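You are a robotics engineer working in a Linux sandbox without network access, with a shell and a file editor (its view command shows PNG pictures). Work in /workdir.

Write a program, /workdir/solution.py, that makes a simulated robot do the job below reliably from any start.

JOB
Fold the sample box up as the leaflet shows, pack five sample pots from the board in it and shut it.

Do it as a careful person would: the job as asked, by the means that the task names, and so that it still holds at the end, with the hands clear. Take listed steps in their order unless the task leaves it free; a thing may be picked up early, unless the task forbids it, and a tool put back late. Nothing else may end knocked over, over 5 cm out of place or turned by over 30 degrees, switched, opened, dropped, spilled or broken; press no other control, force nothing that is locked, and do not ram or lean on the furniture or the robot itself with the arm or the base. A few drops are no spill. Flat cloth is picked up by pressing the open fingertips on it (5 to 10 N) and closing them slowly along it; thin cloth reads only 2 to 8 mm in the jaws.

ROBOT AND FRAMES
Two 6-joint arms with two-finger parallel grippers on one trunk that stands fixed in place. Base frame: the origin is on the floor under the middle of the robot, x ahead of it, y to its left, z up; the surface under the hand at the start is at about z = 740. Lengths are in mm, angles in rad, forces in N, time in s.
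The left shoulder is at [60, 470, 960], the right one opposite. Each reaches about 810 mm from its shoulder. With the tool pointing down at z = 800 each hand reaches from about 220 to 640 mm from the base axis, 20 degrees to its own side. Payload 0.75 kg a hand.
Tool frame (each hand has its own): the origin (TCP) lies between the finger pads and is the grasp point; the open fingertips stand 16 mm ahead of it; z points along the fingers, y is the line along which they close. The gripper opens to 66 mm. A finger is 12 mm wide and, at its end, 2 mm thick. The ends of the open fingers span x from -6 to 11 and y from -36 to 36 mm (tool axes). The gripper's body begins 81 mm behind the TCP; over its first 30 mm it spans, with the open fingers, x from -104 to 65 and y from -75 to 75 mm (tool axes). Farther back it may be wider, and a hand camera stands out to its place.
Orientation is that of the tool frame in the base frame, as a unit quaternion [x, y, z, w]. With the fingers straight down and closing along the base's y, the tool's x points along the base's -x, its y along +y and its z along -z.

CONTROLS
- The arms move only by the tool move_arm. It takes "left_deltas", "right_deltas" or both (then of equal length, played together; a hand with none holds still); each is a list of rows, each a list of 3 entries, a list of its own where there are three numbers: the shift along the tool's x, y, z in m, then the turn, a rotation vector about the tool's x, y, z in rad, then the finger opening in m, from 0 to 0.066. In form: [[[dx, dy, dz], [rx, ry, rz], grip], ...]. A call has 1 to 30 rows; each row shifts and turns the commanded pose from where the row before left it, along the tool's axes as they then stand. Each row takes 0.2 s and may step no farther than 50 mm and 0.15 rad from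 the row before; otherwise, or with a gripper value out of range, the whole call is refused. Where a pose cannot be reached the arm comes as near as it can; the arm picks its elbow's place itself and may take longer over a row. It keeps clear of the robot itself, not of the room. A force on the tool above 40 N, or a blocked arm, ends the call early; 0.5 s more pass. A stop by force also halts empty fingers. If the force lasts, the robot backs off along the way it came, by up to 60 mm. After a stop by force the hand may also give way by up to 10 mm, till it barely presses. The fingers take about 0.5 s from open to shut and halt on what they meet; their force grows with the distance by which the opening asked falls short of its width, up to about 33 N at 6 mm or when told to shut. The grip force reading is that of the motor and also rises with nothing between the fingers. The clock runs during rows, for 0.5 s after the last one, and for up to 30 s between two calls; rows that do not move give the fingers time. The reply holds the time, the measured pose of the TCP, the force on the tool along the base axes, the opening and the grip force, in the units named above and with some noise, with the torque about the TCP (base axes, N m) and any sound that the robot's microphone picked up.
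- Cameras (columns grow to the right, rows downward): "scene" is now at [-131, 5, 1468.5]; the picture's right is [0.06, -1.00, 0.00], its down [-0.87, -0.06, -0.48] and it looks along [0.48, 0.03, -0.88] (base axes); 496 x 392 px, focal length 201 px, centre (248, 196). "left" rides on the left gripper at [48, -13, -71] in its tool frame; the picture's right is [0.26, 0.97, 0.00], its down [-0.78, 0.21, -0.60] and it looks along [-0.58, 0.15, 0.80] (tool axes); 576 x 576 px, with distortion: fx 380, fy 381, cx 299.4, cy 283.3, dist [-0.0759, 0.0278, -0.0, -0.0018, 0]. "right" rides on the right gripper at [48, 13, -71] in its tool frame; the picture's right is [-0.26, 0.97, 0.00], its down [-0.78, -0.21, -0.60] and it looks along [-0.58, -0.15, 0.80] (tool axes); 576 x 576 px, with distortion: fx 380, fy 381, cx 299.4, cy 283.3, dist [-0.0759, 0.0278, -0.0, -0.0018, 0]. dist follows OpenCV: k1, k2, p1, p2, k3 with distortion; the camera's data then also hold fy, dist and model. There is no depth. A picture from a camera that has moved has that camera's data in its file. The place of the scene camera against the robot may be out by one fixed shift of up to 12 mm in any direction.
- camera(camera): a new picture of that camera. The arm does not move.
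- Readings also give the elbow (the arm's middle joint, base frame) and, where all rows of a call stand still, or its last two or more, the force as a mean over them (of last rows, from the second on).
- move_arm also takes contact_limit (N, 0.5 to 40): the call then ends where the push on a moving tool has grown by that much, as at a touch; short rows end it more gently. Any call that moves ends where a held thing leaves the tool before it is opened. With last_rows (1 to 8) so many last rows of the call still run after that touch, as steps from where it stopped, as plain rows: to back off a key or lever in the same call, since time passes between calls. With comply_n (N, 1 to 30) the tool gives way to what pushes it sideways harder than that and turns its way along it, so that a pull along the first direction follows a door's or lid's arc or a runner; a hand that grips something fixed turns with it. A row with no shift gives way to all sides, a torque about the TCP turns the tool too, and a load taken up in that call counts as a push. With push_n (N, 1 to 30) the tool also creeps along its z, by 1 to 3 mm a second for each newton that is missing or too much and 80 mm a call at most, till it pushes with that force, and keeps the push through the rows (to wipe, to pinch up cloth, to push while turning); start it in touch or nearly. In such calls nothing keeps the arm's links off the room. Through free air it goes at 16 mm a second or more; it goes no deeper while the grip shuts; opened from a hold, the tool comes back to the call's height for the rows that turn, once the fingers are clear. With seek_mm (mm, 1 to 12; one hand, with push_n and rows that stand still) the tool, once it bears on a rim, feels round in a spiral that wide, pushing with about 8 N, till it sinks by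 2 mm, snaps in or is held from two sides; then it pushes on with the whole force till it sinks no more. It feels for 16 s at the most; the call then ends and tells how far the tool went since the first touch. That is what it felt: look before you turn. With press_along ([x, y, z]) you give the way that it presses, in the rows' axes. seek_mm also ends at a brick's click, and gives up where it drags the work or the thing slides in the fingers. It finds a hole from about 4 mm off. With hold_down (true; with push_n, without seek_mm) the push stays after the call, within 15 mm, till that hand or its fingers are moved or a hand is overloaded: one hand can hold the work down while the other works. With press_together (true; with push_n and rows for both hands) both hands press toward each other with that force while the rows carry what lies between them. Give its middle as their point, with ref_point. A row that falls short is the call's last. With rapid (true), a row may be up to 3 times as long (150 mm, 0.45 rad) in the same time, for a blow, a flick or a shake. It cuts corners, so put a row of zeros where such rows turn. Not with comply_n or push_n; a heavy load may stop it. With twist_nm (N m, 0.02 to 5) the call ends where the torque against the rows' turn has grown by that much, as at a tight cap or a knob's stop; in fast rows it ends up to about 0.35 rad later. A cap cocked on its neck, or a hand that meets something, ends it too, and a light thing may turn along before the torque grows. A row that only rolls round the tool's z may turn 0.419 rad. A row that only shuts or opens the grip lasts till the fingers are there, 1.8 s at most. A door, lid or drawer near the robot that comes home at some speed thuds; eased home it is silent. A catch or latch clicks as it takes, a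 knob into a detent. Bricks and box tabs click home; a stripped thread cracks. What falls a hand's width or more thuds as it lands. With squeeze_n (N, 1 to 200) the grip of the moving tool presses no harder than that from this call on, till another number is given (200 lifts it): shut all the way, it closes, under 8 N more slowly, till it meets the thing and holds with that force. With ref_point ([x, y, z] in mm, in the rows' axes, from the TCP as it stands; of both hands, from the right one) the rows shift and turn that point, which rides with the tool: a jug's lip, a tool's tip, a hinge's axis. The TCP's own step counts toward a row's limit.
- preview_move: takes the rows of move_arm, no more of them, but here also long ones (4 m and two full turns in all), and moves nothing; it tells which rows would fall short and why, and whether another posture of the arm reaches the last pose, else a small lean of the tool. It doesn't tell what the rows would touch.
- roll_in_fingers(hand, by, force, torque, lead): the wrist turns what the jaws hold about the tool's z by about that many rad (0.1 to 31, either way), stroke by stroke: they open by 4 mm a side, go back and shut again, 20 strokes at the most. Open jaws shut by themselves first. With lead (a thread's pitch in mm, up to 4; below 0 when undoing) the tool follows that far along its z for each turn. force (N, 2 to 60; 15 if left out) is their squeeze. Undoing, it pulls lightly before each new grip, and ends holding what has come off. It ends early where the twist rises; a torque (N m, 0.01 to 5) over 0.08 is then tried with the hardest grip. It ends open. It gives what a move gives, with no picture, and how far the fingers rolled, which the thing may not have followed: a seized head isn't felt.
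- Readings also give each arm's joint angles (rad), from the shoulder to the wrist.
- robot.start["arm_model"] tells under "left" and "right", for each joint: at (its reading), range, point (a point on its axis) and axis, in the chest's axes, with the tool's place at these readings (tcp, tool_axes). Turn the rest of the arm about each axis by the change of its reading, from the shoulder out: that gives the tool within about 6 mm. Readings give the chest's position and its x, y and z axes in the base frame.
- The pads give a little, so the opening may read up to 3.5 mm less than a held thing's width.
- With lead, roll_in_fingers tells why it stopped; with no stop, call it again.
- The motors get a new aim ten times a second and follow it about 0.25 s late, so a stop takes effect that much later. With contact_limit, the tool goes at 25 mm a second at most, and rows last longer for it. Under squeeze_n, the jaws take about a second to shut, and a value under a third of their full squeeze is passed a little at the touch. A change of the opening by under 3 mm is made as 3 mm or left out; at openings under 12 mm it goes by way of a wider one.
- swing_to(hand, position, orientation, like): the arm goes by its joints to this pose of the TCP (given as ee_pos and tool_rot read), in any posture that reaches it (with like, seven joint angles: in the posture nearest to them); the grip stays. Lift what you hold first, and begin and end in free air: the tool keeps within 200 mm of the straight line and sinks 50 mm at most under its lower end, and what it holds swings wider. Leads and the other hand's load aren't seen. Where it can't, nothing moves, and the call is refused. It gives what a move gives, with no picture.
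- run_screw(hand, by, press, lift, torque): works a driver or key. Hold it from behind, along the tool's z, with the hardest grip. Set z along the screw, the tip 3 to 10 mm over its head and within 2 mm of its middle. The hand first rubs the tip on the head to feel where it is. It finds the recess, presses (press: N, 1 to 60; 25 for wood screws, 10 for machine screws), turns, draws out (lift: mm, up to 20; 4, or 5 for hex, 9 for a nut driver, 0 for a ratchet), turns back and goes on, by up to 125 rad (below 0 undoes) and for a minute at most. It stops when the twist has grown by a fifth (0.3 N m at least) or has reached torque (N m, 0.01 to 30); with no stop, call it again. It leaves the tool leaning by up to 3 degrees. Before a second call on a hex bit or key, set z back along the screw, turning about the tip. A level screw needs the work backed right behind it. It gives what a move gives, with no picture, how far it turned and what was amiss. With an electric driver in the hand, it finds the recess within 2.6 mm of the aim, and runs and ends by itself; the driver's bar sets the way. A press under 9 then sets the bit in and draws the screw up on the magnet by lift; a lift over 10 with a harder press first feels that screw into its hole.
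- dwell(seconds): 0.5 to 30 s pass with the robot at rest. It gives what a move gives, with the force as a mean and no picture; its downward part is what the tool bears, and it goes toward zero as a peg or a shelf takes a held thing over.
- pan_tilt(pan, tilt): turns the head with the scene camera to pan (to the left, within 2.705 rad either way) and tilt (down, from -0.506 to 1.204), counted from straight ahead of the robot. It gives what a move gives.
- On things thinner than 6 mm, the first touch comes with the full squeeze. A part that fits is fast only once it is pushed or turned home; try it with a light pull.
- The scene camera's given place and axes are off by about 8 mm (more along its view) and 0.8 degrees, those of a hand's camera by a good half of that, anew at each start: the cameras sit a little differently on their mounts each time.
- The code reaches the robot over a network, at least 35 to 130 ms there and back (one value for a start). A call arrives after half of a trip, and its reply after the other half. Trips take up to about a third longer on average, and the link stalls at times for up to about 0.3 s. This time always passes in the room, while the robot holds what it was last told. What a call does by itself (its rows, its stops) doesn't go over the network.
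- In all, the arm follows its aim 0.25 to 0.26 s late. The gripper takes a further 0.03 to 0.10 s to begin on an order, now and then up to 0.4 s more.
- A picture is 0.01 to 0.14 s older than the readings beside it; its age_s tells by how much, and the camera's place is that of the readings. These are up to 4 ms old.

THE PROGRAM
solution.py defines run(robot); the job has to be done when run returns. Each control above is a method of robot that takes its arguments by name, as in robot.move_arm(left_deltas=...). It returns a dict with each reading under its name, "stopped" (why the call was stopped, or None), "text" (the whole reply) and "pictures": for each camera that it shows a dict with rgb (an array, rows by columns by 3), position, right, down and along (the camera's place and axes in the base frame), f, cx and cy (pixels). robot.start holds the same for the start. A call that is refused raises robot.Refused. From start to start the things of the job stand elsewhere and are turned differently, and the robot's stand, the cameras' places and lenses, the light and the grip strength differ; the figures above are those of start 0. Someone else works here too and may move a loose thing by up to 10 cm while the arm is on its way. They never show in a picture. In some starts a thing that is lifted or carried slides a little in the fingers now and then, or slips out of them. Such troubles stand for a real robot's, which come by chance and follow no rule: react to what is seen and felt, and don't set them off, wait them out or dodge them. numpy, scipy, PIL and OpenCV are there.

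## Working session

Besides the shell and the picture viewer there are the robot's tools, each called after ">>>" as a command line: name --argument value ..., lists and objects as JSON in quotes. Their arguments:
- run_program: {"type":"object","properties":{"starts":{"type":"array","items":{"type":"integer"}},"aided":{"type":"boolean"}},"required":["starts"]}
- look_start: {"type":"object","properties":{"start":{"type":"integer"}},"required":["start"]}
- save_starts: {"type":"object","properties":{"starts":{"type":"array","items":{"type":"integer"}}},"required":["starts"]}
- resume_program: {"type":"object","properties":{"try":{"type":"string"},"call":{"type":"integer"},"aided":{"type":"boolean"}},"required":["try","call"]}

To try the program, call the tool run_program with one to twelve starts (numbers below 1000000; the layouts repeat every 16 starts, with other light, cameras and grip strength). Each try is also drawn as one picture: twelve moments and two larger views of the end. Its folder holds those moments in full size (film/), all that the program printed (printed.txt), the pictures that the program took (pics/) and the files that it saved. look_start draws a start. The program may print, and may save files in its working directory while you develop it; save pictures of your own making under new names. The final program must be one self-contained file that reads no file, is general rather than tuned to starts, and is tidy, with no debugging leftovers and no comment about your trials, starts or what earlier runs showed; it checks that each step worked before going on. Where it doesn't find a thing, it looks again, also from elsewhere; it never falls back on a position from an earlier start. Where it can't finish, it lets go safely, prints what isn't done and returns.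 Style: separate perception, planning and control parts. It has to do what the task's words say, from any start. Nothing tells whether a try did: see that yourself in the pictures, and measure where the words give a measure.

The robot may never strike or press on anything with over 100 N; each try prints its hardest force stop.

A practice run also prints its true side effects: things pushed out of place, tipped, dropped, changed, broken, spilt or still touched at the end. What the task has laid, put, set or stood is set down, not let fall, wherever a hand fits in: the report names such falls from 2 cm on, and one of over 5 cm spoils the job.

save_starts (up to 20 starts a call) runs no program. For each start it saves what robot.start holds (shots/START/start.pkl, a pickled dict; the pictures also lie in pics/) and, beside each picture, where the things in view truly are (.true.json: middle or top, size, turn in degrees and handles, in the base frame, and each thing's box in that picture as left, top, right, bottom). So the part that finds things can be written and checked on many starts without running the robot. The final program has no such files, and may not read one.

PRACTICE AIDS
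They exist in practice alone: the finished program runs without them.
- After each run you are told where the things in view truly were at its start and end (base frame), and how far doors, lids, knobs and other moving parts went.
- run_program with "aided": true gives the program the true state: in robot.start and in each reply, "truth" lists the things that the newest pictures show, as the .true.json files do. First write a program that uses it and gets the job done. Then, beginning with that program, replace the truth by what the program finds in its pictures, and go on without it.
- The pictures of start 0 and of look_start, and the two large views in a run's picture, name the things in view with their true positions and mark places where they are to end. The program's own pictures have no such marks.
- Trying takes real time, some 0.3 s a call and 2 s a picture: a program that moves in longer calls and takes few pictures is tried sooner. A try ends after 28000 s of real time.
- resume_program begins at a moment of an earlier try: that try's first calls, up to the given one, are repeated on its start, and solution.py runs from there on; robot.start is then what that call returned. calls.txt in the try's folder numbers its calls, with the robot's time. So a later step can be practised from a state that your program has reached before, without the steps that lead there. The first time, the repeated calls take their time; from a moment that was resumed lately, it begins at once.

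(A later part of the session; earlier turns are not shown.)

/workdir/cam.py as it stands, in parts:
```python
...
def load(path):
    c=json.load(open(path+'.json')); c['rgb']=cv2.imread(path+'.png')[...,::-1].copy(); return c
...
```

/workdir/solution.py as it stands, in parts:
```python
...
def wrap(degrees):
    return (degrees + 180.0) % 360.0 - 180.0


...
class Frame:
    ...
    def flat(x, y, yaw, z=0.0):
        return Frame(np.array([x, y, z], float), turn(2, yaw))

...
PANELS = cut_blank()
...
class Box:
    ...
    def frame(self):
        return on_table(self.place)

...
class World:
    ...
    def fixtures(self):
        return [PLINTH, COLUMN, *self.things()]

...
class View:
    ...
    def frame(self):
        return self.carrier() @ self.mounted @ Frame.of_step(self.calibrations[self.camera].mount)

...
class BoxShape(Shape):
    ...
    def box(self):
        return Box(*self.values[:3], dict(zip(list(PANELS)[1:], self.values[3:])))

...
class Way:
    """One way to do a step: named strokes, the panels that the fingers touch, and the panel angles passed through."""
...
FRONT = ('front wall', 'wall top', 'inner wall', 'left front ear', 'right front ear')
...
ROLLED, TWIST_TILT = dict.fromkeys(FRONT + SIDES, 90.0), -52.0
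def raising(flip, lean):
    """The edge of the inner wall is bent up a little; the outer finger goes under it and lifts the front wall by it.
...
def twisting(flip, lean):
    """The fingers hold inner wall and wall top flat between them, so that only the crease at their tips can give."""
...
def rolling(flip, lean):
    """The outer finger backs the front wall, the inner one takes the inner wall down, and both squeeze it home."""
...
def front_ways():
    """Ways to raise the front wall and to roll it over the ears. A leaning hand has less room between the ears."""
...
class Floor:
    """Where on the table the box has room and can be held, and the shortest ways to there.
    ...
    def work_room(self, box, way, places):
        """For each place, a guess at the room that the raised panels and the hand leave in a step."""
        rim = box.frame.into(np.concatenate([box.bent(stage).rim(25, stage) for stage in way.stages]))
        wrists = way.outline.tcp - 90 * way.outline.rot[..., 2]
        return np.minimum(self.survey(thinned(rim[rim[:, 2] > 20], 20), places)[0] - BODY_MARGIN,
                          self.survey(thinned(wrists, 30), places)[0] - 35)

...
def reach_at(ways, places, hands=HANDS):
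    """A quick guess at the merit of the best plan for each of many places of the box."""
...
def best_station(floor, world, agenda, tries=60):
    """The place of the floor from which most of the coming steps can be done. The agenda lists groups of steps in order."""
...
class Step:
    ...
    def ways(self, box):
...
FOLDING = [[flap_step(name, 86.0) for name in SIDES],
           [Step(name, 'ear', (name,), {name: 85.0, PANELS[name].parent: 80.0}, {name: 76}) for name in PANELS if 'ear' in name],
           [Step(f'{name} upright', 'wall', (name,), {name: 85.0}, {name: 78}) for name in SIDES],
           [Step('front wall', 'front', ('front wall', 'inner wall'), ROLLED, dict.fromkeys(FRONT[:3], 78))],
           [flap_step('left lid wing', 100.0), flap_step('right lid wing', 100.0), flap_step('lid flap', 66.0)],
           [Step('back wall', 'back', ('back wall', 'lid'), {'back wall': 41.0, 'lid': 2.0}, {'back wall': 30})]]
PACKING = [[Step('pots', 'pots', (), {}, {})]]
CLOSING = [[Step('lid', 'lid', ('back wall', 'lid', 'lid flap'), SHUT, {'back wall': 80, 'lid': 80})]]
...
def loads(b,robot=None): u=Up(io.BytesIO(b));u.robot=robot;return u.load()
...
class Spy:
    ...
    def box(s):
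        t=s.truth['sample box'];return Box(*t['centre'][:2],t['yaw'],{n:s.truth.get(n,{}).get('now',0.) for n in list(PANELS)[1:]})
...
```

```bash
cd /workdir && cat src/e_job.py | sed -n 1,330p
```

```text
# ======================================================================================================================
# The job: looking after the world
# ======================================================================================================================

WELL_SEEN, SEEN, FEW_EDGES, MOVED = 0.6, 0.45, 60, 15.0


class Astray(Trouble):
    """A thing is not where it was; nothing has been touched."""


class NoPot(Astray):
    """There is no pot where one was seen."""


class Bench:
    """Keeps the picture of the world up to date, and moves the hands about in it."""

    def __init__(self, robot):
        self.rig, self.world, self.false_alarm = Rig(robot), None, False

    def travel(self, hand, joints, grip, laden=False):
        rig = self.rig
        route = plan_travel(hand, rig.joints(hand), joints, max(grip, rig.gap(hand)), self.world, rig.balls(OTHER[hand]), laden)
        if not rig.follow_joints(hand, route, grip, carrying=laden):
            raise Trouble(f'the {hand} arm was stopped on its way: {rig.reading["stopped"]}')

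    def park(self, hand):
        if np.abs(self.rig.joints(hand) - park_joints(hand))[:3].max() > 0.1:
            self.travel(hand, park_joints(hand), self.rig.servo[hand].grip)

    def reach(self, hand, stroke, laden=False):
        """Travels to where a stroke begins."""
        joints = solve_arm(hand, stroke.tcp[0] - self.rig.calibration[hand].shift, stroke.rot[0])
        self.travel(hand, joints, stroke.grip[0], laden)
        self.rig.regain_step(hand)

    def withdraw(self, hand):
        """Wherever a hand is at work, it opens a little and draws back along its fingers."""
        rig = self.rig
        now, gap = rig.pose(hand), rig.gap(hand)
        if now.tip[0, 2] < TABLE_Z + 180 and now.rot[0, 2, 2] < 0:
            gaps = np.minimum(gap + np.array([3, 6, 10, 14, 18]), FULL_GAP)
            opened = replace(now[[0] * 5], gap=gaps, grip=gaps).shifted(vectors(0, 0, [0, 1, 2, 3, 4]))
            away = opened + opened.onward(80 * unit(Z - now.rot[0, :, 2]), 12)
            rig.follow(hand, away[:max(1, np.argmin(np.r_[rig.within_reach(hand, away), False]))])
        rig.regain_step(hand)

    def view(self, hand, points, distance, taken=()):
        rig = self.rig
        joints = plan_view(hand, rig.calibration[hand].seat, points, distance, self.world, rig.balls(OTHER[hand]),
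                           rig.joints(hand), taken)
        if joints is None:
            raise Trouble(f'the {hand} camera cannot be brought over the place')
        self.travel(hand, joints, FULL_GAP)
        return rig.picture(hand)

    def survey(self):
        """Finds all things, and calibrates arms and cameras on the flat blank, which must lie still meanwhile."""
        rig = self.rig
        for hand in HANDS:
            rig.regain_step(hand)
            rig.follow_joints(hand, park_joints(hand)[None], FULL_GAP)
        for pan in (None, None, 0.25, -0.2, 0.0):
            if pan is not None:
                rig.call('pan_tilt', pan=pan, tilt=1.05)
            rig.forget_calibration()
            scene = rig.picture('scene')
            blank = find_blank(scene)
            self.world = blank and find_world(scene, blank.box)
            if self.world and self.calibrate_on(blank, scene):
                scene = rig.picture('scene')
                box, share = fit_box(scene, blank.box, ())
                self.note('survey', share, apart(box, blank.box))
                self.world = find_world(scene, blank.box)
                if self.world and share > SEEN and apart(box, blank.box) < 5:
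                    return
        raise Trouble('the blank and the board are not to be found')

    def calibrate_on(self, blank, scene):
        views = [scene]
        for hand in HANDS:
            taken = []
            for distance in (330, 260, 260, 300):
                view = self.view(hand, blank.box.rim(50), distance, taken)
                if not taken:
                    find_mount(view)
                taken.append(view)
                if match_view(view, blank, self.world.fixtures()) > WELL_SEEN:
                    views.append(view)
                    calibrate(views, blank)
            self.park(hand)
            self.note('views', len(views))
            if sum(view.camera == hand for view in views) < 3:
                return False
        return True

    def sight(self, view, box, reach=0, sweep=0, in_doubt=(), held=()):
        screens = [*self.world.screens(), *held]
        return find_box(view, box, screens, reach, sweep, in_doubt) if reach else fit_box(view, box, screens)

    def look(self, in_doubt=(), guesses=({},)):
        """Finds the box anew, and the angles of the panels in doubt, or else which guess at its angles is the best.

        Gives the last view and the box as seen in it."""
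        def seek(view, reach, sweep):
            found = [self.sight(view, self.world.box.bent(angles), reach, sweep, in_doubt) for angles in guesses]
            return *max(found, key=lambda entry: entry[1]), np.array([share for _, share in found])

        hand = min(HANDS, key=lambda hand: np.linalg.norm(SHOULDER[hand] - self.world.box.frame.origin))
        taken, sights, votes = [], [], 0
        self.park(OTHER[hand])
        while len(sights) < (3 if in_doubt or len(guesses) > 1 else 1):
            missed = len(taken) - len(sights)
            if missed > 3:
                raise Trouble('the box is not to be seen as it should be')
            if missed % 2 and not sights:
                self.park(hand)
                box, share, _ = seek(self.rig.picture('scene'), 130 * (missed + 1) / 2, 60 * missed)
                self.world = self.world.at(box.place) if share > SEEN else self.world
            taken.append(self.view(hand, self.world.box.rim(50), 350, taken))
            box, share, shares = seek(taken[-1], 54, 24)
            if share > WELL_SEEN - 0.04 * missed:
                sights.append((taken[-1], box))
                self.world, votes = self.world.at(box.place), votes + shares
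        self.world = self.world.bent({**guesses[np.argmax(votes)], **find_angles(sights, self.world.screens(), in_doubt)})
        return sights[-1]

    def pots_in_box(self, view):
        frame = self.world.box.frame
        return [frame.into(foot)[:2] for foot in find_pots(view, frame.origin[:2], (100, 100), CARD) if self.world.in_box(foot)]

    def loose_pots(self, view, middle, reach):
        """The pots outside the box that the view shows near a place, but for those that the box itself would hide."""
        feet = [self.world.foot(x, y) for x, y, _ in find_pots(view, middle, reach, CARD * 2, 0.5) if self.world.may_stand(x, y)]
        return [foot for foot in feet
                if not any(solid.hides(view.frame().origin, foot + POT_HEIGHT * Z) for solid in self.world.box.solids().values())]

    def watch_board(self):
        """Finds the loose pots and their board anew, if the scene shows that they have moved."""
        for hand in HANDS:
            self.park(hand)
        scene, known = self.rig.picture('scene'), self.world.pots
        pots = self.loose_pots(scene, *SEARCHED)[:len(known)]
        if known and len(pots) == len(known) and cdist(pots, known).min(1).max() > MOVED / 2:
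            self.world.board = refind_board(scene, self.world.board)
            self.world.pots = [self.world.foot(x, y) for x, y, _ in pots]
            self.note('BOARD', self.world.board, cdist(pots, known).min(1))

    def take_stock(self, false_pots=()):
        """Finds the pots anew: in the box, then in the scene, then with the hands' cameras from all over the table."""
        def add(view, middle, reach):
            for foot in self.loose_pots(view, middle, reach):
                if (len(self.world.pots) + len(self.world.packed) < POT_COUNT
                        and all(np.linalg.norm(foot - other) > POT_RADIUS for other in [*self.world.pots, *false_pots])):
                    self.world.pots.append(foot)

        packed = self.pots_in_box(self.look()[0])
        self.world = replace(self.world, pots=[], packed=packed)
        for hand in HANDS:
            self.park(hand)
        scene = self.rig.picture('scene')
        self.world.board = refind_board(scene, self.world.board)
        add(scene, *SEARCHED)
        for x, y in [self.world.board[:2], self.world.box.place[:2], *grid((330, 560), (-200, 50, 300, 520))]:
            if len(self.world.pots) + len(self.world.packed) >= POT_COUNT:
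                break
            hand = 'left' if y > 0 else 'right'
            self.park(OTHER[hand])
            add(self.view(hand, vectors(*(grid((-90, 90), (-90, 90)) + (x, y)).T, TABLE_Z), 350), (x, y), (190, 190))
        self.note('stock', len(self.world.pots), len(self.world.packed))


# ======================================================================================================================
# The job: the steps
# ======================================================================================================================

SETTING_TIME, LID_BLOCKED, HARD_PUSH, HELD_UP = 6.0, 7.5, 18.0, 8.0
ONE_CARD, DOUBLE_WALL, JAMMED, POT_HELD = (1.0, 6.0), (6.5, 17.0), 22.0, (32.0, 46.0)


class Hands(Bench):
    """Does single steps as they were planned, and feels whether they work."""

    def placed(self, plan):
        frame = self.world.box.frame @ plan.way.frame
        return {name: stroke.placed(frame) for name, stroke in plan.way.strokes.items()}

    def confirm(self, hand, held=()):
        """From where the hand is, and past what it holds, sees that the box is still there, and just where."""
        view = self.rig.picture(hand)
        if len(Sighting(view, BoxShape(self.world.box), [*self.world.screens(), *held]).visible()) < FEW_EDGES:
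            return
        box, share = self.sight(view, self.world.box, held=held)
        if share < WELL_SEEN:
            box, share = max((box, share), self.sight(view, self.world.box, 40, 16, held=held), key=lambda found: found[1])
        excused, self.false_alarm = self.false_alarm, False
        if share >= SEEN and apart(box, self.world.box) < 2 * MOVED:
            self.world = self.world.at(box.place)
        elif not excused:
            raise Astray('the box is not where it was')

    def begin(self, plan, first='descend'):
        """Brings the hands to their work, and gives the strokes for where the box is then seen to be."""
        rig, other = self.rig, OTHER[plan.hand]
        self.park(other)
        self.reach(plan.hand, self.placed(plan)[first])
        if plan.hold:
            self.reach(other, plan.hold.shifted(70 * Z))
        self.confirm(plan.hand)
        if plan.hold:
            rig.move(other, plan.hold.shifted(70 * Z).onward(-58 * Z, 20))
            rig.press(other, plan.hold, 20)
        return self.placed(plan)

    def let_go(self, plan):
        if plan.hold:
            self.rig.move(OTHER[plan.hand], plan.hold + plan.hold.onward(70 * Z, 15))
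            self.park(OTHER[plan.hand])

    def expect(self, hand, least, most, complaint):
        self.note(complaint[:14], self.rig.gap(hand))
        if not least <= self.rig.gap(hand) <= most:
            raise Trouble(complaint)

    def level(self, plan, strokes):
        """Seats one fingertip after the other; gives the strokes, turned by as much as the hand was out of level."""
        rig, hand = self.rig, plan.hand
        axis = (self.world.box.frame @ plan.way.frame).rot[:, 1]
        rig.move(hand, strokes['descend'])
        for _ in range(3):
            rig.press(hand, strokes['outer seat'], SEAT_PUSH)
            bias = -rig.touch(hand, strokes['inner seat']) / SEAT_LEVER
            self.note('seat', np.degrees(bias))
            strokes = {name: stroke.turned(from_rotvec(bias * axis)) for name, stroke in strokes.items()}
            if abs(np.degrees(bias)) < SEAT_ROCK / 2:
                return strokes
        raise Trouble('the fingers do not come to stand level')

    def pump(self, plan, pinch, rock, ease):
        """Rocks from where the fingers have come to stand; tells whether they still had the edge at the end."""
        rig, hand, crease = self.rig, plan.hand, self.world.box.frame @ plan.way.frame
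        rig.move(hand, pinch, squeeze_n=8)
        gap, inward = rig.gap(hand), crease.rot[:, 0]
        wider = np.clip(gap - pinch.gap[-1], -8, 8)
        slid = inward * ((rig.locate(hand, pinch.widened(wider)) - pinch.tip[-1]) @ inward)
        rig.move(hand, rock.widened(wider).shifted(slid).pushing(rock.force + firming(hand, crease)), squeeze_n=10)
        rig.wait(1.5)
        held = rig.gap(hand) > gap - 4.8
        self.note('rock', wider, rig.gap(hand) - gap, crease.into(SHOULDER[hand])[0].round(), rig.force(hand)[2])
        rig.move(hand, ease.widened(wider).shifted(slid))
        return held

    def prise(self, plan, strokes, angle):
        """Lifts a flap off the table, from the angle that it has. A lift in which the edge seems to slip is done again."""
        lifts = sum(name.startswith('pinch') for name in strokes)
        for number in range(np.searchsorted([*FLAP_LIFTS[1:], FLAP_LIFTS[-1] + 14], angle + 3), lifts):
            for _ in range(1 if number else 3):
                if self.pump(plan, *(strokes[f'{name} {number}'] for name in ('pinch', 'rock', 'ease'))):
                    break

    def fold_flap(self, plan, step):
        rig, hand = self.rig, plan.hand
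        strokes = self.level(plan, self.begin(plan))
        self.prise(plan, strokes, self.world.box.angles[step.panels[0]])
        rig.move(hand, strokes['fork'])
        rig.move(hand, strokes['shut'], squeeze_n=25)
        self.expect(hand, *ONE_CARD, 'the flap is not between the fingers')
        rig.move(hand, strokes['fold'])
        rig.wait(SETTING_TIME)
        self.expect(hand, *ONE_CARD, 'the flap has left the fingers')
        rig.move(hand, strokes['return'])
        if 'crease' in strokes:
            rig.move(hand, strokes['part'])
            rig.press(hand, strokes['anchor'], 18)
            rig.move(hand, strokes['crease'], squeeze_n=25)
            rig.wait(SETTING_TIME)
            self.note('peak')
        rig.move(hand, strokes['leave'])

    def fold_ear(self, plan, step):
        rig, hand = self.rig, plan.hand
        strokes = self.begin(plan)
        first = int(np.searchsorted([end - 25 for _, _, end, _ in EAR_SWEEPS[:-1]], self.world.box.angles[step.panels[0]]))
        for sweep in range(first, len(EAR_SWEEPS)):
            if sweep == first:
                rig.move(hand, strokes[f'anchor {sweep}'][[0] * 3].shifted(vectors(0, 0, [75, 45, 15])))
            rig.press(hand, strokes[f'anchor {sweep}'], 16)
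            rig.move(hand, strokes[f'sweep {sweep}'], squeeze_n=20)
            rig.wait(SETTING_TIME / (len(EAR_SWEEPS) - sweep))
            self.expect(hand, ONE_CARD[0], JAMMED, 'the ear has not come along')
            back, excess = strokes[f'return {sweep}'], np.clip(rig.force(hand)[2] - HARD_PUSH, 0, 10)
            self.note('excess', rig.force(hand)[2])
            rig.move(hand, back.pushing(back.force + excess * Z))

    def fold_wall(self, plan, step):
        rig, hand = self.rig, plan.hand
        strokes = self.begin(plan)
        rig.move(hand, strokes['descend'] + strokes['hold'], squeeze_n=25)
        self.expect(hand, *ONE_CARD, 'the wall is not between the fingers')
        rig.move(hand, strokes['leave'])

    def fold_front(self, plan, step):
        """Goes on from where the three panels of the front wall stand."""
        rig, hand = self.rig, plan.hand
        wall, top, inner = (self.world.box.angles[name] for name in FRONT[:3])
        flat = wall < 25 and top == 0
        strokes = self.begin(plan, 'descend' if flat else 'enter')
        if flat:
            strokes = self.level(plan, strokes)
            self.prise(plan, strokes, inner)
            rig.move(hand, strokes['stand'])
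            rig.wait(SETTING_TIME / 2)
            self.note('stood')
        rig.move(hand, strokes['sink' if flat else 'enter'])
        if top == 0:
            rig.move(hand, strokes['clamp'], squeeze_n=200)
            self.expect(hand, *ONE_CARD, 'the inner wall is not between the fingers')
            rig.move(hand, strokes['twist'])
            rig.wait(SETTING_TIME)
            self.expect(hand, ONE_CARD[0], DOUBLE_WALL[0], 'the inner wall has left the fingers')
            self.world = self.world.bent({'wall top': rest_angle(90)})
            rig.move(hand, strokes['part'])
        self.roll_over(hand, strokes)
        self.let_go(plan)

    def roll_over(self, hand, strokes):
        """Takes the inner wall down over the ears, and works it lower till its tabs click."""
```

```bash
cd /workdir && cat src/e_job.py | sed -n 330,640p; cat tmp/t5.py; tail -40 runs/116_start91/out.txt | cut -c1-200
```

```text
        """Takes the inner wall down over the ears, and works it lower till its tabs click."""
        rig, clicks = self.rig, self.rig.clicks
        rig.move(hand, strokes['rear'] + strokes['roll'], squeeze_n=200)
        self.note('rolled')
        rig.move(hand, strokes['squeeze'])
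        self.expect(hand, *DOUBLE_WALL, 'the inner wall has not come down')
        self.world = self.world.bent({'wall top': 80.0})
        for shears in range(1, 7):
            rig.move(hand, strokes['shear'])
            self.note('sheared', rig.gap(hand))
            rig.move(hand, strokes['regrip'])
            if shears > 2 and rig.clicks > clicks:
                break
        rig.move(hand, strokes['leave'])
        if rig.clicks == clicks:
            raise Trouble('the tabs have not clicked')

    def fold_back(self, plan, step):
        rig, hand = self.rig, plan.hand
        strokes = self.begin(plan)
        rig.move(hand, strokes['descend'] + strokes['hold'], squeeze_n=12)
        self.expect(hand, *ONE_CARD, 'the wing is not between the fingers')
        rig.move(hand, strokes['rise'])
        rig.wait(SETTING_TIME)
        self.expect(hand, *ONE_CARD, 'the wing has left the fingers')
        rig.move(hand, strokes['sink'] + strokes['leave'])
        self.let_go(plan)

    def fold_lid(self, plan, step):
        rig, back, front = self.rig, plan.hand, plan.partner.hand
        tucking = self.begin(plan.partner)
        self.reach(back, self.placed(plan)['descend'])
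        self.confirm(back)
        sweeping = self.placed(plan)
        rig.move(front, tucking['descend'])
        rig.move(back, sweeping['descend'] + sweeping['sweep'])
        self.note('swept')
        rig.move(front, tucking['around'] + tucking['take'])
        self.tuck(front, tucking)
        rig.wait(SETTING_TIME)
        rig.move(front, tucking['leave'])
        rig.move(back, sweeping['leave'])
        rig.wait(SETTING_TIME)

    def tuck(self, hand, strokes):
        """Pushes the flap in and the lid down. A flap that is felt to land on the wall is pushed farther in."""
        rig, inward = self.rig, self.world.box.frame.rot[:, 1]
        for farther in (0, 5, 8):
            rig.move(hand, (strokes['push'] + strokes['tuck']).shifted(farther * inward))
            self.note('tuck', rig.force(hand) @ self.world.box.frame.rot)
            if rig.force(hand)[2] < LID_BLOCKED:
                rig.move(hand, strokes['slip'] + strokes['press'])
                self.note('press', rig.force(hand) @ self.world.box.frame.rot)
                if rig.force(hand)[2] < 1.5 * LID_BLOCKED:
                    return
            rig.move(hand, strokes['slip'][-1] + strokes['take'][[-1] * 4])
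        raise Trouble('the flap does not go in behind the front wall')

    def slide(self, plan, places):
        """Takes hold of the box and moves it through these places."""
        rig, hand = self.rig, plan.hand
        strokes = self.begin(plan)
        home = self.world.box.frame.inverse()
        rig.move(hand, strokes['descend'])
        if plan.way.touching:
            rig.move(hand, strokes['hold'], squeeze_n=25)
            self.expect(hand, *ONE_CARD, 'the wall is not between the fingers')
            held = strokes['hold'][-1].shifted(2 * Z)
        else:
            rig.press(hand, strokes['hold'], 12)
            held = strokes['hold']
        path = [held.placed(on_table(place) @ home) for place in places[1:]]
        path = sum(path[1:], path[0])
        if not plan.way.touching:
            path = path.pushing(6 * unit(np.diff(path.tip, axis=0, prepend=held.tip)) - 12 * Z)
        self.world = self.world.at(places[len(places) // 2])
        rig.move(hand, path)
        self.world = self.world.at(places[-1])
        rig.move(hand, self.placed(plan)['leave'])

    def spot_pot(self, hand, foot):
        """Where the pot truly stands that is expected at this foot, or None."""
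        seen = find_pots(self.rig.picture(hand), foot[:2], (24, 24), foot[2] - TABLE_Z)
        return seen[0] if seen else None

    def lower(self, hand, pose, height, **options):
        """Comes straight down to a pose from this height, the last of the way slowly; tells whether the hand got there."""
        way = pose.shifted(height * Z).onward((10 - height) * Z, 18) + pose.shifted(10 * Z).onward(-10 * Z, 3.5)
        arrived = self.rig.follow(hand, way, **options)
        self.note('lowered', self.rig.locate(hand, pose) - pose.tip[-1], self.rig.force(hand)[2])
        return arrived and self.rig.locate(hand, pose)[2] < pose.tip[-1, 2] + HELD_UP

    def pick(self, plan):
        """Looks for the pot from above and again from close by, and takes it; gives the place where it stood."""
        rig, hand = self.rig, plan.hand
        self.park(OTHER[hand])
        self.reach(hand, plan.pick.shifted(plan.start + HOVER * Z))
        foot = self.spot_pot(hand, plan.start)
        if foot is None:
            raise NoPot('a pot is not where it was')
        self.note('pot', foot - plan.start)
        pick = plan.pick.shifted(foot)
        rig.move(hand, pick.shifted(HOVER * Z).onward((NEAR - HOVER) * Z, 20))
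        again = self.spot_pot(hand, foot)
        self.note('again', *([] if again is None else [again - foot]))
        if again is None or np.linalg.norm(again - foot) > MOVED / 2:
            raise Astray('a pot has moved')
        if not self.lower(hand, pick, NEAR):
            raise Trouble('the fingers have come down on something')
        self.world = self.world.without(plan.start)
        rig.move(hand, pick.shut()[[0] * 5], squeeze_n=15)
        self.expect(hand, *POT_HELD, 'the pot is not between the fingers')
        return foot

    def release(self, hand, pose):
        self.rig.move(hand, pose[[0] * 3] + pose.onward(HOVER * Z, 20))

    def put_back(self, hand, home):
        self.rig.wait(1)
        if self.rig.gap(hand) > POT_HELD[0]:
            self.reach(hand, home.shut().shifted(HOVER * Z), laden=True)
            self.lower(hand, home.shut().shifted(-2 * Z), HOVER, carrying=True)
            self.release(hand, home)

    def carry(self, plan):
        """A pot that cannot be taken to its goal is put back."""
        rig, hand, box, held = self.rig, plan.hand, self.world.box, plan.place.shut()
        home, goal = plan.pick.shifted(self.pick(plan)), plan.goal
        try:
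            rig.move(hand, home.shut().onward(HOVER * Z, 16), carrying=True)
            self.reach(hand, held.shifted(goal + HOVER * Z), laden=True)
            if self.world.in_box(goal):
                self.confirm(hand, [pot_solid(goal + HOVER * Z, 4)])
                goal = self.world.box.frame.out(box.frame.into(goal))
            self.expect(hand, *POT_HELD, 'the pot has slipped')
            if not self.lower(hand, held.shifted(goal - 2 * Z), HOVER, carrying=True):
                rig.move(hand, held.shifted(goal + HOVER * Z))
                raise Trouble('the pot has come down on something')
        except Trouble:
            self.put_back(hand, home)
            raise
        self.release(hand, plan.place.shifted(goal))
        foot = self.spot_pot(hand, goal)
        if foot is None:
            raise Trouble('the pot does not stand where it was put')
        self.note('stands', foot - goal)
        if self.world.in_box(foot):
            self.world.packed.append(self.world.box.frame.into(foot)[:2])
        else:
            self.world.pots.append(foot)


# ======================================================================================================================
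# The job: order, checks and second tries
# ======================================================================================================================

MOST_TROUBLES = 25


class Job(Hands):
    def __init__(self, robot):
        super().__init__(robot)
        self.done, self.spent, self.snags, self.troubles = set(), [], [], 0

    def work(self):
        self.survey()
        self.fold(FOLDING, PACKING + CLOSING)
        self.pack()
        self.fold(CLOSING)

    def left_undone(self):
        return [step.name for step in sum(FOLDING + PACKING + CLOSING, []) if step.name not in self.done]

    def agenda(self, groups):
        return [group for group in ([step for step in group if step.name not in self.done] for group in groups) if group]

    def fold(self, groups, later=()):
        """Works through groups of steps; those of one group may come in any order.

        A lid that seems shut after some trouble is pressed home once more."""
        while self.agenda(groups):
            plan = step = None
            try:
                plan, step = self.next_step(self.agenda([*groups, *later]))
                before = self.world.box
                self.mark_before(plan, step)
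                getattr(self, 'fold_' + step.kind)(plan, step)
                self.check(step)
            except Trouble as trouble:
                if plan is None or isinstance(trouble, Astray):
                    self.recover(trouble)
                    continue
                self.spent.append(plan.way)
                self.recover(trouble, step.doubts(), step.guesses())
                if not step.holds(self.world.box) or (step.kind == 'lid' and not step.holds(before)):
                    continue
            self.done.add(step.name)
            self.mark(step.name)

    def check(self, step):
        """Sees that the panels have stayed where the step has taken them. A lid that is shut hides the pots."""
        before, self.world = self.world.box, self.world.bent(step.result)
        view, seen = self.look()
        if step.kind == 'back':
            angles = find_angles([(view, seen)], self.world.screens(), step.doubts())
            seen, self.world = seen.bent(angles), self.world.bent(angles)
        if step.kind == 'lid':
            seen = seen.bent({'lid': 0.0} if len(self.pots_in_box(view)) > 1 else find_angles([(view, seen)], (), {'lid': 112}))
        self.note('seen', *[seen.angles[name] for name in step.panels])
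        if not step.holds(seen) or apart(seen, before) > 2 * MOVED:
            raise Trouble(f'the {step.name} may not have stayed')

    def pack(self):
        """Packs the pots, where the lid is to be shut if the box can be taken there, and counts them."""
        false_pots, placed = [], False
        while 'pots' not in self.done:
            plan = None
            try:
                self.take_stock(false_pots)
                if len(self.world.packed) >= POT_COUNT:
                    self.done.add('pots')
                elif not placed:
                    placed = True
                    self.move_box(PACKING + CLOSING)
                self.mark('before pots')
                while len(self.world.packed) < POT_COUNT:
                    plan = plan_packing(self.world)
                    if plan is None:
                        false_pots, placed = [], False
                        raise Trouble('no pot is in sight and in reach')
                    self.carry(plan)
            except Trouble as trouble:
                if isinstance(trouble, NoPot):
                    false_pots = false_pots[-1:] + [plan.start]
                self.recover(trouble)
        self.mark('pots')

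    def recover(self, trouble, in_doubt=(), guesses=({},)):
        """Takes the hands away and finds the box anew; gives up when there has been too much trouble."""
        while True:
            self.note('TROUBLE', str(trouble))
            self.troubles += 1
            if self.troubles > MOST_TROUBLES:
                raise trouble
            try:
                for hand in HANDS:
                    self.withdraw(hand)
                before = self.world.box
                self.look(in_doubt, guesses)
                self.false_alarm = isinstance(trouble, Astray) and apart(before, self.world.box) < MOVED / 2
                self.note('found', *[self.world.box.angles[name] for name in [*in_doubt, *guesses[0]]])
                return
            except Trouble as more:
                trouble = more

    def fresh_plan(self, ways):
        """A way that has failed is taken again only if no other will do."""
        return choose([way for way in ways if way not in self.spent] or ways, self.world, AMPLE - 5) or choose(ways, self.world)

    def next_step(self, agenda):
        """A plan for one of the steps that are due, after moving the box if that makes room for it."""
        for least in (GOOD_ROOM, -np.inf):
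            plans = [(self.fresh_plan(step.ways(self.world.box)), step) for step in agenda[0]]
            plans = [(plan, step) for plan, step in plans if plan and plan.merit >= least]
            if plans:
                return max(plans, key=lambda entry: entry[0].merit)
            self.move_box(agenda)
        raise Trouble(f'the {agenda[0][0].name} cannot be reached')

    def move_box(self, agenda):
        self.watch_board()
        path = plan_station(self.world, agenda, self.snags)
        self.note('station', *([] if path is None else [path[-1]]))
        while path is not None and len(path) > 1:
            plan, part = plan_slide(self.world, path, self.spent)
            if not plan:
                return
            self.spent.append(plan.way)
            self.slide(plan, part)
            self.spent.pop()
            self.look()
            if apart(self.world.box, self.world.box.at(part[-1])) > 3 * MOVED:
                self.snags.append(part[np.argmin(place_gaps(part, self.world.box.place)):][:4][-1])
                raise Trouble('the box has not followed the hand')
            path = path[len(part) - 1:]

    def stand_clear(self):
        for move, hand in itertools.product((self.withdraw, self.park), HANDS) if self.world else ():
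            with contextlib.suppress(Trouble):
                move(hand)


def run(robot):
    job = Job(robot)
    try:
        job.work()
    except Trouble as trouble:
        print(f'Giving up: {trouble}. Not done: {", ".join(job.left_undone())}.')
    finally:
        job.stand_clear()
import pickle,builtins,time
exec(open('/workdir/solution.py').read())
box=Box(0,0,0).bent({n:85. for n in PANELS if 'ear' in n or 'side' in n});sol=box.raised_solids()
def mk(along,flip,lean):
    strokes = {**raising(flip, lean), **twisting(flip, lean), **rolling(flip, lean)}
    return Way(strokes, FRONT, ({}, {'front wall': 45}, {'front wall': 75}, ROLLED), ('rear of base',), 0,PANELS['front wall'].frame @ Frame.flat(0, along, 0), FRONT)
def clear(w,name):
    s=w.strokes[name].placed(box.frame@w.frame)
    b=hand_balls(s.gap)@np.swapaxes(s.rot,-1,-2)+s.tcp[:,None]
    return min((sol[n].distance(b)-HAND_BALLS[:,3]).min() for n in sol)
W=[loads(pickle.load(open(f'/workdir/runs/{r}/marks.pkl','rb'))['before front wall'][2])[0]['world'] for r in ('110_start51','110_start53','112_start77','112_start83','108_start36','110_start55','110_start62','112_start85','112_start88')]
for flip in (1,-1):
  for lean in (0,6,12,18,-6,-12,-18):
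    for along in (-18,-9,0,9,18):
        w=mk(along,flip,lean);R=[choose([w],x,15) for x in W]
        if any(R): builtins.print(along,flip,lean,[round(clear(w,n)) for n in ('rock 0','twist')],[p and round(p.merit) for p in R],flush=True)
   fit 361 l 54 0.95 [ 5.9 -5.8 -0.7] 
   found | 478,39,46 
   station | 478,39,46 
   station | 478,39,46 
   TROUBLE the front wall cannot be reached | 478,39,46 
   fit 371 l 54 0.94 [ 5.9 -6.1 -0.7] 
   found | 478,39,46 
   station | 478,39,46 
   station | 478,39,46 
   TROUBLE the front wall cannot be reached | 478,39,46 
   fit 381 l 54 0.95 [ 5.8 -6.3 -0.7] 
   found | 478,39,46 
   station | 478,39,46 
   station | 478,39,46 
   TROUBLE the front wall cannot be reached | 478,39,46 
   fit 391 l 54 0.96 [ 5.8 -6.  -0.8] 
   found | 478,39,46 
   station | 478,39,46 
   station | 478,39,46 
   TROUBLE the front wall cannot be reached | 478,39,46 
   fit 401 l 54 0.95 [ 6.1 -5.9 -0.7] 
   found | 478,39,46 
   station | 478,39,46 
   station | 478,39,46 
   TROUBLE the front wall cannot be reached | 478,39,46 
   fit 411 l 54 0.95 [ 5.6 -6.1 -0.7] 
   found | 478,39,46 
   station | 478,39,46 
   station | 478,39,46 
   TROUBLE the front wall cannot be reached | 478,39,46 
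Traceback (most recent call last):
  File "solution.py", line 2672, in recover
    raise trouble
  File "solution.py", line 2612, in fold
    plan, step = self.next_step(self.agenda([*groups, *later]))
                 ~~~~~~~~~~~~~~^^^^^^^^^^^^^^^^^^^^^^^^^^^^^^^^
  File "solution.py", line 2696, in next_step
    raise Trouble(f'the {agenda[0][0].name} cannot be reached')
<run_path>.Trouble: the front wall cannot be reached
```

```bash
cd /workdir && cat > tmp/t6.py <<'E'
import pickle,builtins,time,cv2
exec(open('/workdir/solution.py').read())
P=builtins.print
m=pickle.load(open('/workdir/runs/116_start91/marks.pkl','rb'));P(list(m))
st,T=loads(m['right side upright'][2]);w=st['world']
P(w.box.place,w.box.angles,w.board,w.pots)
ag=[g for g in ([s for s in g if s.name not in st['done']] for g in FOLDING+PACKING+CLOSING) if g]
t=time.time();f=Floor(w);P('floor',time.time()-t,np.isfinite(f.lengths).sum(),len(f.lengths),'room',f.room[f.start],'grip',f.grip[f.start])
nodes=np.flatnonzero(np.isfinite(f.lengths));pl=f.places[nodes]
P(pl.min(0),pl.max(0))
step=ag[0][0]
g=reach_at(step.ways(w.box),pl);wr=f.work_room(w.box,step.ways(w.box)[0],pl)
gg=np.minimum(g,wr);P((g>0).sum(),(gg>0).sum())
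o=np.argsort(-gg)[:15]
for i in o:P(pl[i].round(),g[i].round(1),wr[i].round(1),f.lengths[nodes[i]].round())
n=best_station(f,w,ag);P(n, None if n is None else f.places[n])
E
python tmp/t6.py; grep -n "station\|TROUBLE" runs/116_start91/out.txt | head -20
```

```text
['survey', 'before left side', 'left side', 'before right side', 'right side', 'before right front ear', 'right front ear', 'before left front ear', 'left front ear', 'before right back ear', 'right back ear', 'before left back ear', 'left back ear', 'before left side upright', 'left side upright', 'before right side upright', 'right side upright']
[483.8  33.1  45.3] {'right side': 85.0, 'right front ear': 85.0, 'right back ear': 85.0, 'front wall': np.float64(0.0), 'wall top': np.float64(0.0), 'inner wall': np.float64(0.0), 'back wall': np.float64(0.0), 'lid': np.float64(0.0), 'right lid wing': np.float64(0.0), 'lid flap': np.float64(0.0), 'left side': 85.0, 'left front ear': 85.0, 'left back ear': 85.0, 'left lid wing': np.float64(0.0)} [ 327.3 -172.1   71.3] [array([ 316.4, -199.5,  749. ]), array([ 310.7, -107.4,  749. ]), array([ 390.5, -146.3,  749. ]), array([ 392.1, -237.6,  749. ]), array([ 240.9, -159.9,  749. ])]
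floor 1.3587849140167236 4718 90000 room 30.588323689752755 grip 23.583217491234173
[ 288.8 -146.9   45.3] [648.8 588.1 400.3]
2 1
[289. 228. 100.] 7.1 0.7 1144.0
[334.  63.  55.] -0.5 19.0 440.0
[304.  78.  55.] 5.4 -1.0 522.0
[334.  78.  50.] -5.4 24.0 424.0
[319.  93.  50.] -6.1 9.0 404.0
[289. 243.  95.] -6.4 0.7 1094.0
[304. 228. 100.] -6.7 4.2 1223.0
[319.  78.  55.] -7.6 14.0 421.0
[304. 243. 100.] -8.5 -8.5 1218.0
[319.  93.  45.] -9.7 4.0 438.0
[289. 228.  95.] -10.1 15.6 1053.0
[304.  93.  55.] -13.4 -1.0 523.0
[304. 243.  95.] -14.1 4.3 1181.0
[289. 243. 100.] -4.2 -14.2 1150.0
[304. 213.  95.] -14.4 32.7 1108.0
None None
5:   station [349.8 118.9 -80.2] | 327,128,-80 
20:   station [369.9 145.5  86.9] | 350,119,-83 
67:   station [475.7  48.   45.8] | 336,140,86 
109:   station | 478,39,46 
110:   station | 478,39,46 
111:   TROUBLE the front wall cannot be reached | 478,39,46 
114:   station | 478,39,46 
115:   station | 478,39,46 
116:   TROUBLE the front wall cannot be reached | 478,39,46 
119:   station | 478,39,46 
120:   station | 478,39,46 
121:   TROUBLE the front wall cannot be reached | 478,39,46 
124:   station | 478,39,46 
125:   station | 478,39,46 
126:   TROUBLE the front wall cannot be reached | 478,39,46 
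129:   station | 478,39,46 
130:   station | 478,39,46 
131:   TROUBLE the front wall cannot be reached | 478,39,46 
134:   station | 478,39,46 
135:   station | 478,39,46 
```

View /workdir/runs/116_start91/film.png

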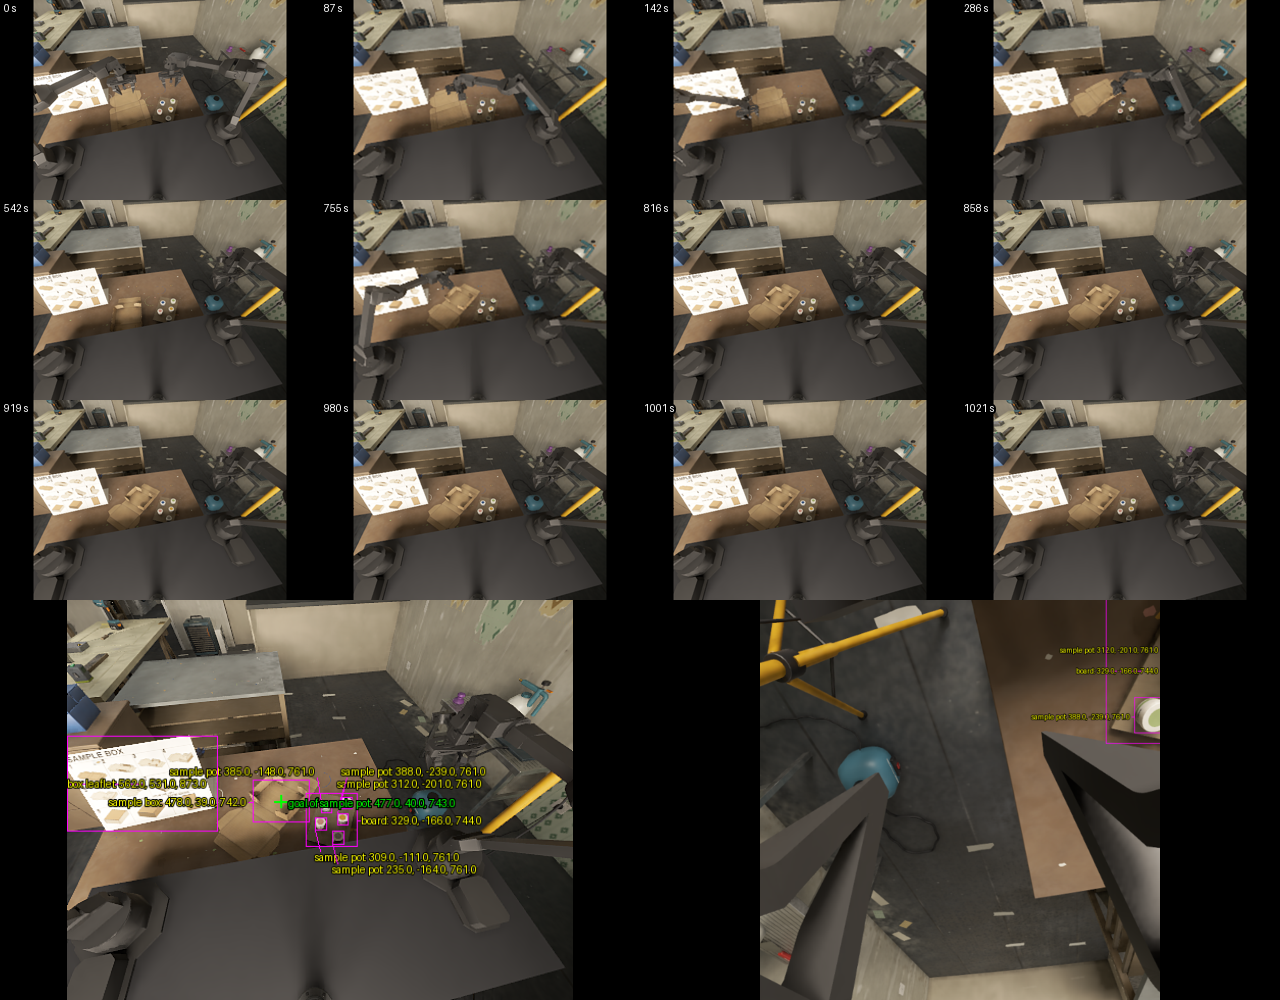

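```bash
cd /workdir && cat > tmp/t7.py <<'E'
import pickle,builtins,time,cv2
exec(open('/workdir/solution.py').read())
P=builtins.print
m=pickle.load(open('/workdir/runs/116_start91/marks.pkl','rb'))
st,T=loads(m['right side upright'][2]);w=st['world']
def mk(along,flip,lean,cost=0):
    strokes = {**raising(flip, lean), **twisting(flip, lean), **rolling(flip, lean)}
    return Way(strokes, FRONT, ({}, {'front wall': 45}, {'front wall': 75}, ROLLED), ('rear of base',), cost,PANELS['front wall'].frame @ Frame.flat(0, along, 0), FRONT)
f=Floor(w)
ok=np.isfinite(f.lengths)
cur=front_ways()
wr=f.work_room(w.box,cur[0],f.places)
def show(ways,label):
    g=reach_at(ways,f.places)
    gg=np.minimum(np.minimum(g,wr),np.minimum(f.room,f.grip))
    P(label,'feasible',(gg>0).sum(),'reachable',((gg>0)&ok).sum(), 'g>0',(g>0).sum(),'g&wr',((g>0)&(wr>0)).sum())
    for i in np.argsort(-gg)[:6]:P('   ',f.places[i].round(),'g',g[i].round(1),'wr',wr[i].round(1),'room',f.room[i].round(),'grip',f.grip[i].round(),f.lengths[i].round())
    return g
g=show(cur,'cur')
old=tuple(mk(a,fl,l,abs(a)/8+abs(l)/3) for a in (0,-18,18) for fl in (1,-1) for l in (0,-12,12))
show(old,'old')
show(tuple(mk(a,fl,l,0) for a in (0,-8,8) for fl in (1,-1) for l in (0,-12,12)),'nocost')
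show(tuple(mk(a,fl,l,0) for a in (0,-8,8) for fl in (1,-1) for l in (0,-18,18,-24,24)),'nocost, more lean')
P(w.fixtures()[0].frame.origin, [ (s.frame.origin.round(),s.half.round()) for s in w.fixtures()])
for yaw in range(-180,180,15):
    s=(np.abs(wrap(f.places[:,2]-yaw))<7.5)&(g>0)
    if s.any():P(yaw,s.sum(),f.places[s,:2].min(0).round(),f.places[s,:2].max(0).round(),'wr',(wr[s]>0).sum(),'room',(f.room[s]>0).sum(),'grip',(f.grip[s]>0).sum(),'ok',ok[s].sum())
E
python tmp/t7.py
```

```text
cur feasible 209 reachable 1 g>0 11503 g&wr 2012
    [454. 123. 220.] g 23.6 wr 37.4 room 21.0 grip 40.0 inf
    [439. 138. 220.] g 23.2 wr 39.5 room 20.0 grip 40.0 inf
    [424. 153. 220.] g 19.1 wr 37.0 room 21.0 grip 40.0 inf
    [439. 108. 230.] g 18.2 wr 22.0 room 31.0 grip 39.0 inf
    [454. 123. 225.] g 17.0 wr 43.8 room 38.0 grip 38.0 inf
    [454. 108. 235.] g 17.0 wr 27.0 room 61.0 grip 38.0 inf
old feasible 223 reachable 5 g>0 11875 g&wr 2135
    [454. 123. 220.] g 23.7 wr 37.4 room 21.0 grip 40.0 inf
    [439. 138. 220.] g 23.2 wr 39.5 room 20.0 grip 40.0 inf
    [424. 153. 220.] g 19.1 wr 37.0 room 21.0 grip 40.0 inf
    [439. 108. 230.] g 18.5 wr 22.0 room 31.0 grip 39.0 inf
    [454. 123. 225.] g 17.3 wr 43.8 room 38.0 grip 38.0 inf
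    [454. 108. 235.] g 17.2 wr 27.0 room 61.0 grip 38.0 inf
nocost feasible 232 reachable 2 g>0 11895 g&wr 2115
    [439. 108. 230.] g 22.7 wr 22.0 room 31.0 grip 39.0 inf
    [454. 123. 225.] g 21.7 wr 43.8 room 38.0 grip 38.0 inf
    [454. 108. 235.] g 21.6 wr 27.0 room 61.0 grip 38.0 inf
    [454. 123. 220.] g 26.7 wr 37.4 room 21.0 grip 40.0 inf
    [439.  93. 230.] g 21.1 wr 22.0 room 21.0 grip 37.0 inf
    [454. 108. 230.] g 20.3 wr 37.0 room 42.0 grip 34.0 inf
nocost, more lean feasible 527 reachable 160 g>0 14114 g&wr 3075
    [439. 123. 225.] g 32.3 wr 37.0 room 28.0 grip 40.0 inf
    [454. 108. 235.] g 28.4 wr 27.0 room 61.0 grip 38.0 inf
    [454. 108. 230.] g 26.1 wr 37.0 room 42.0 grip 34.0 inf
    [454. 108. 225.] g 26.0 wr 52.0 room 28.0 grip 34.0 inf
    [334.  93.  55.] g 24.5 wr 29.0 room 30.0 grip 40.0 376.0
    [349.  78.  55.] g 25.0 wr 35.5 room 24.0 grip 40.0 327.0Traceback (most recent call last):
  File "/workdir/tmp/t7.py", line 24, in <module>
    P(w.fixtures()[0].frame.origin, [ (s.frame.origin.round(),s.half.round()) for s in w.fixtures()])
                                                              ^^^^^^^^^^^^
AttributeError: 'tuple' object has no attribute 'round'. Did you mean: 'count'?
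```

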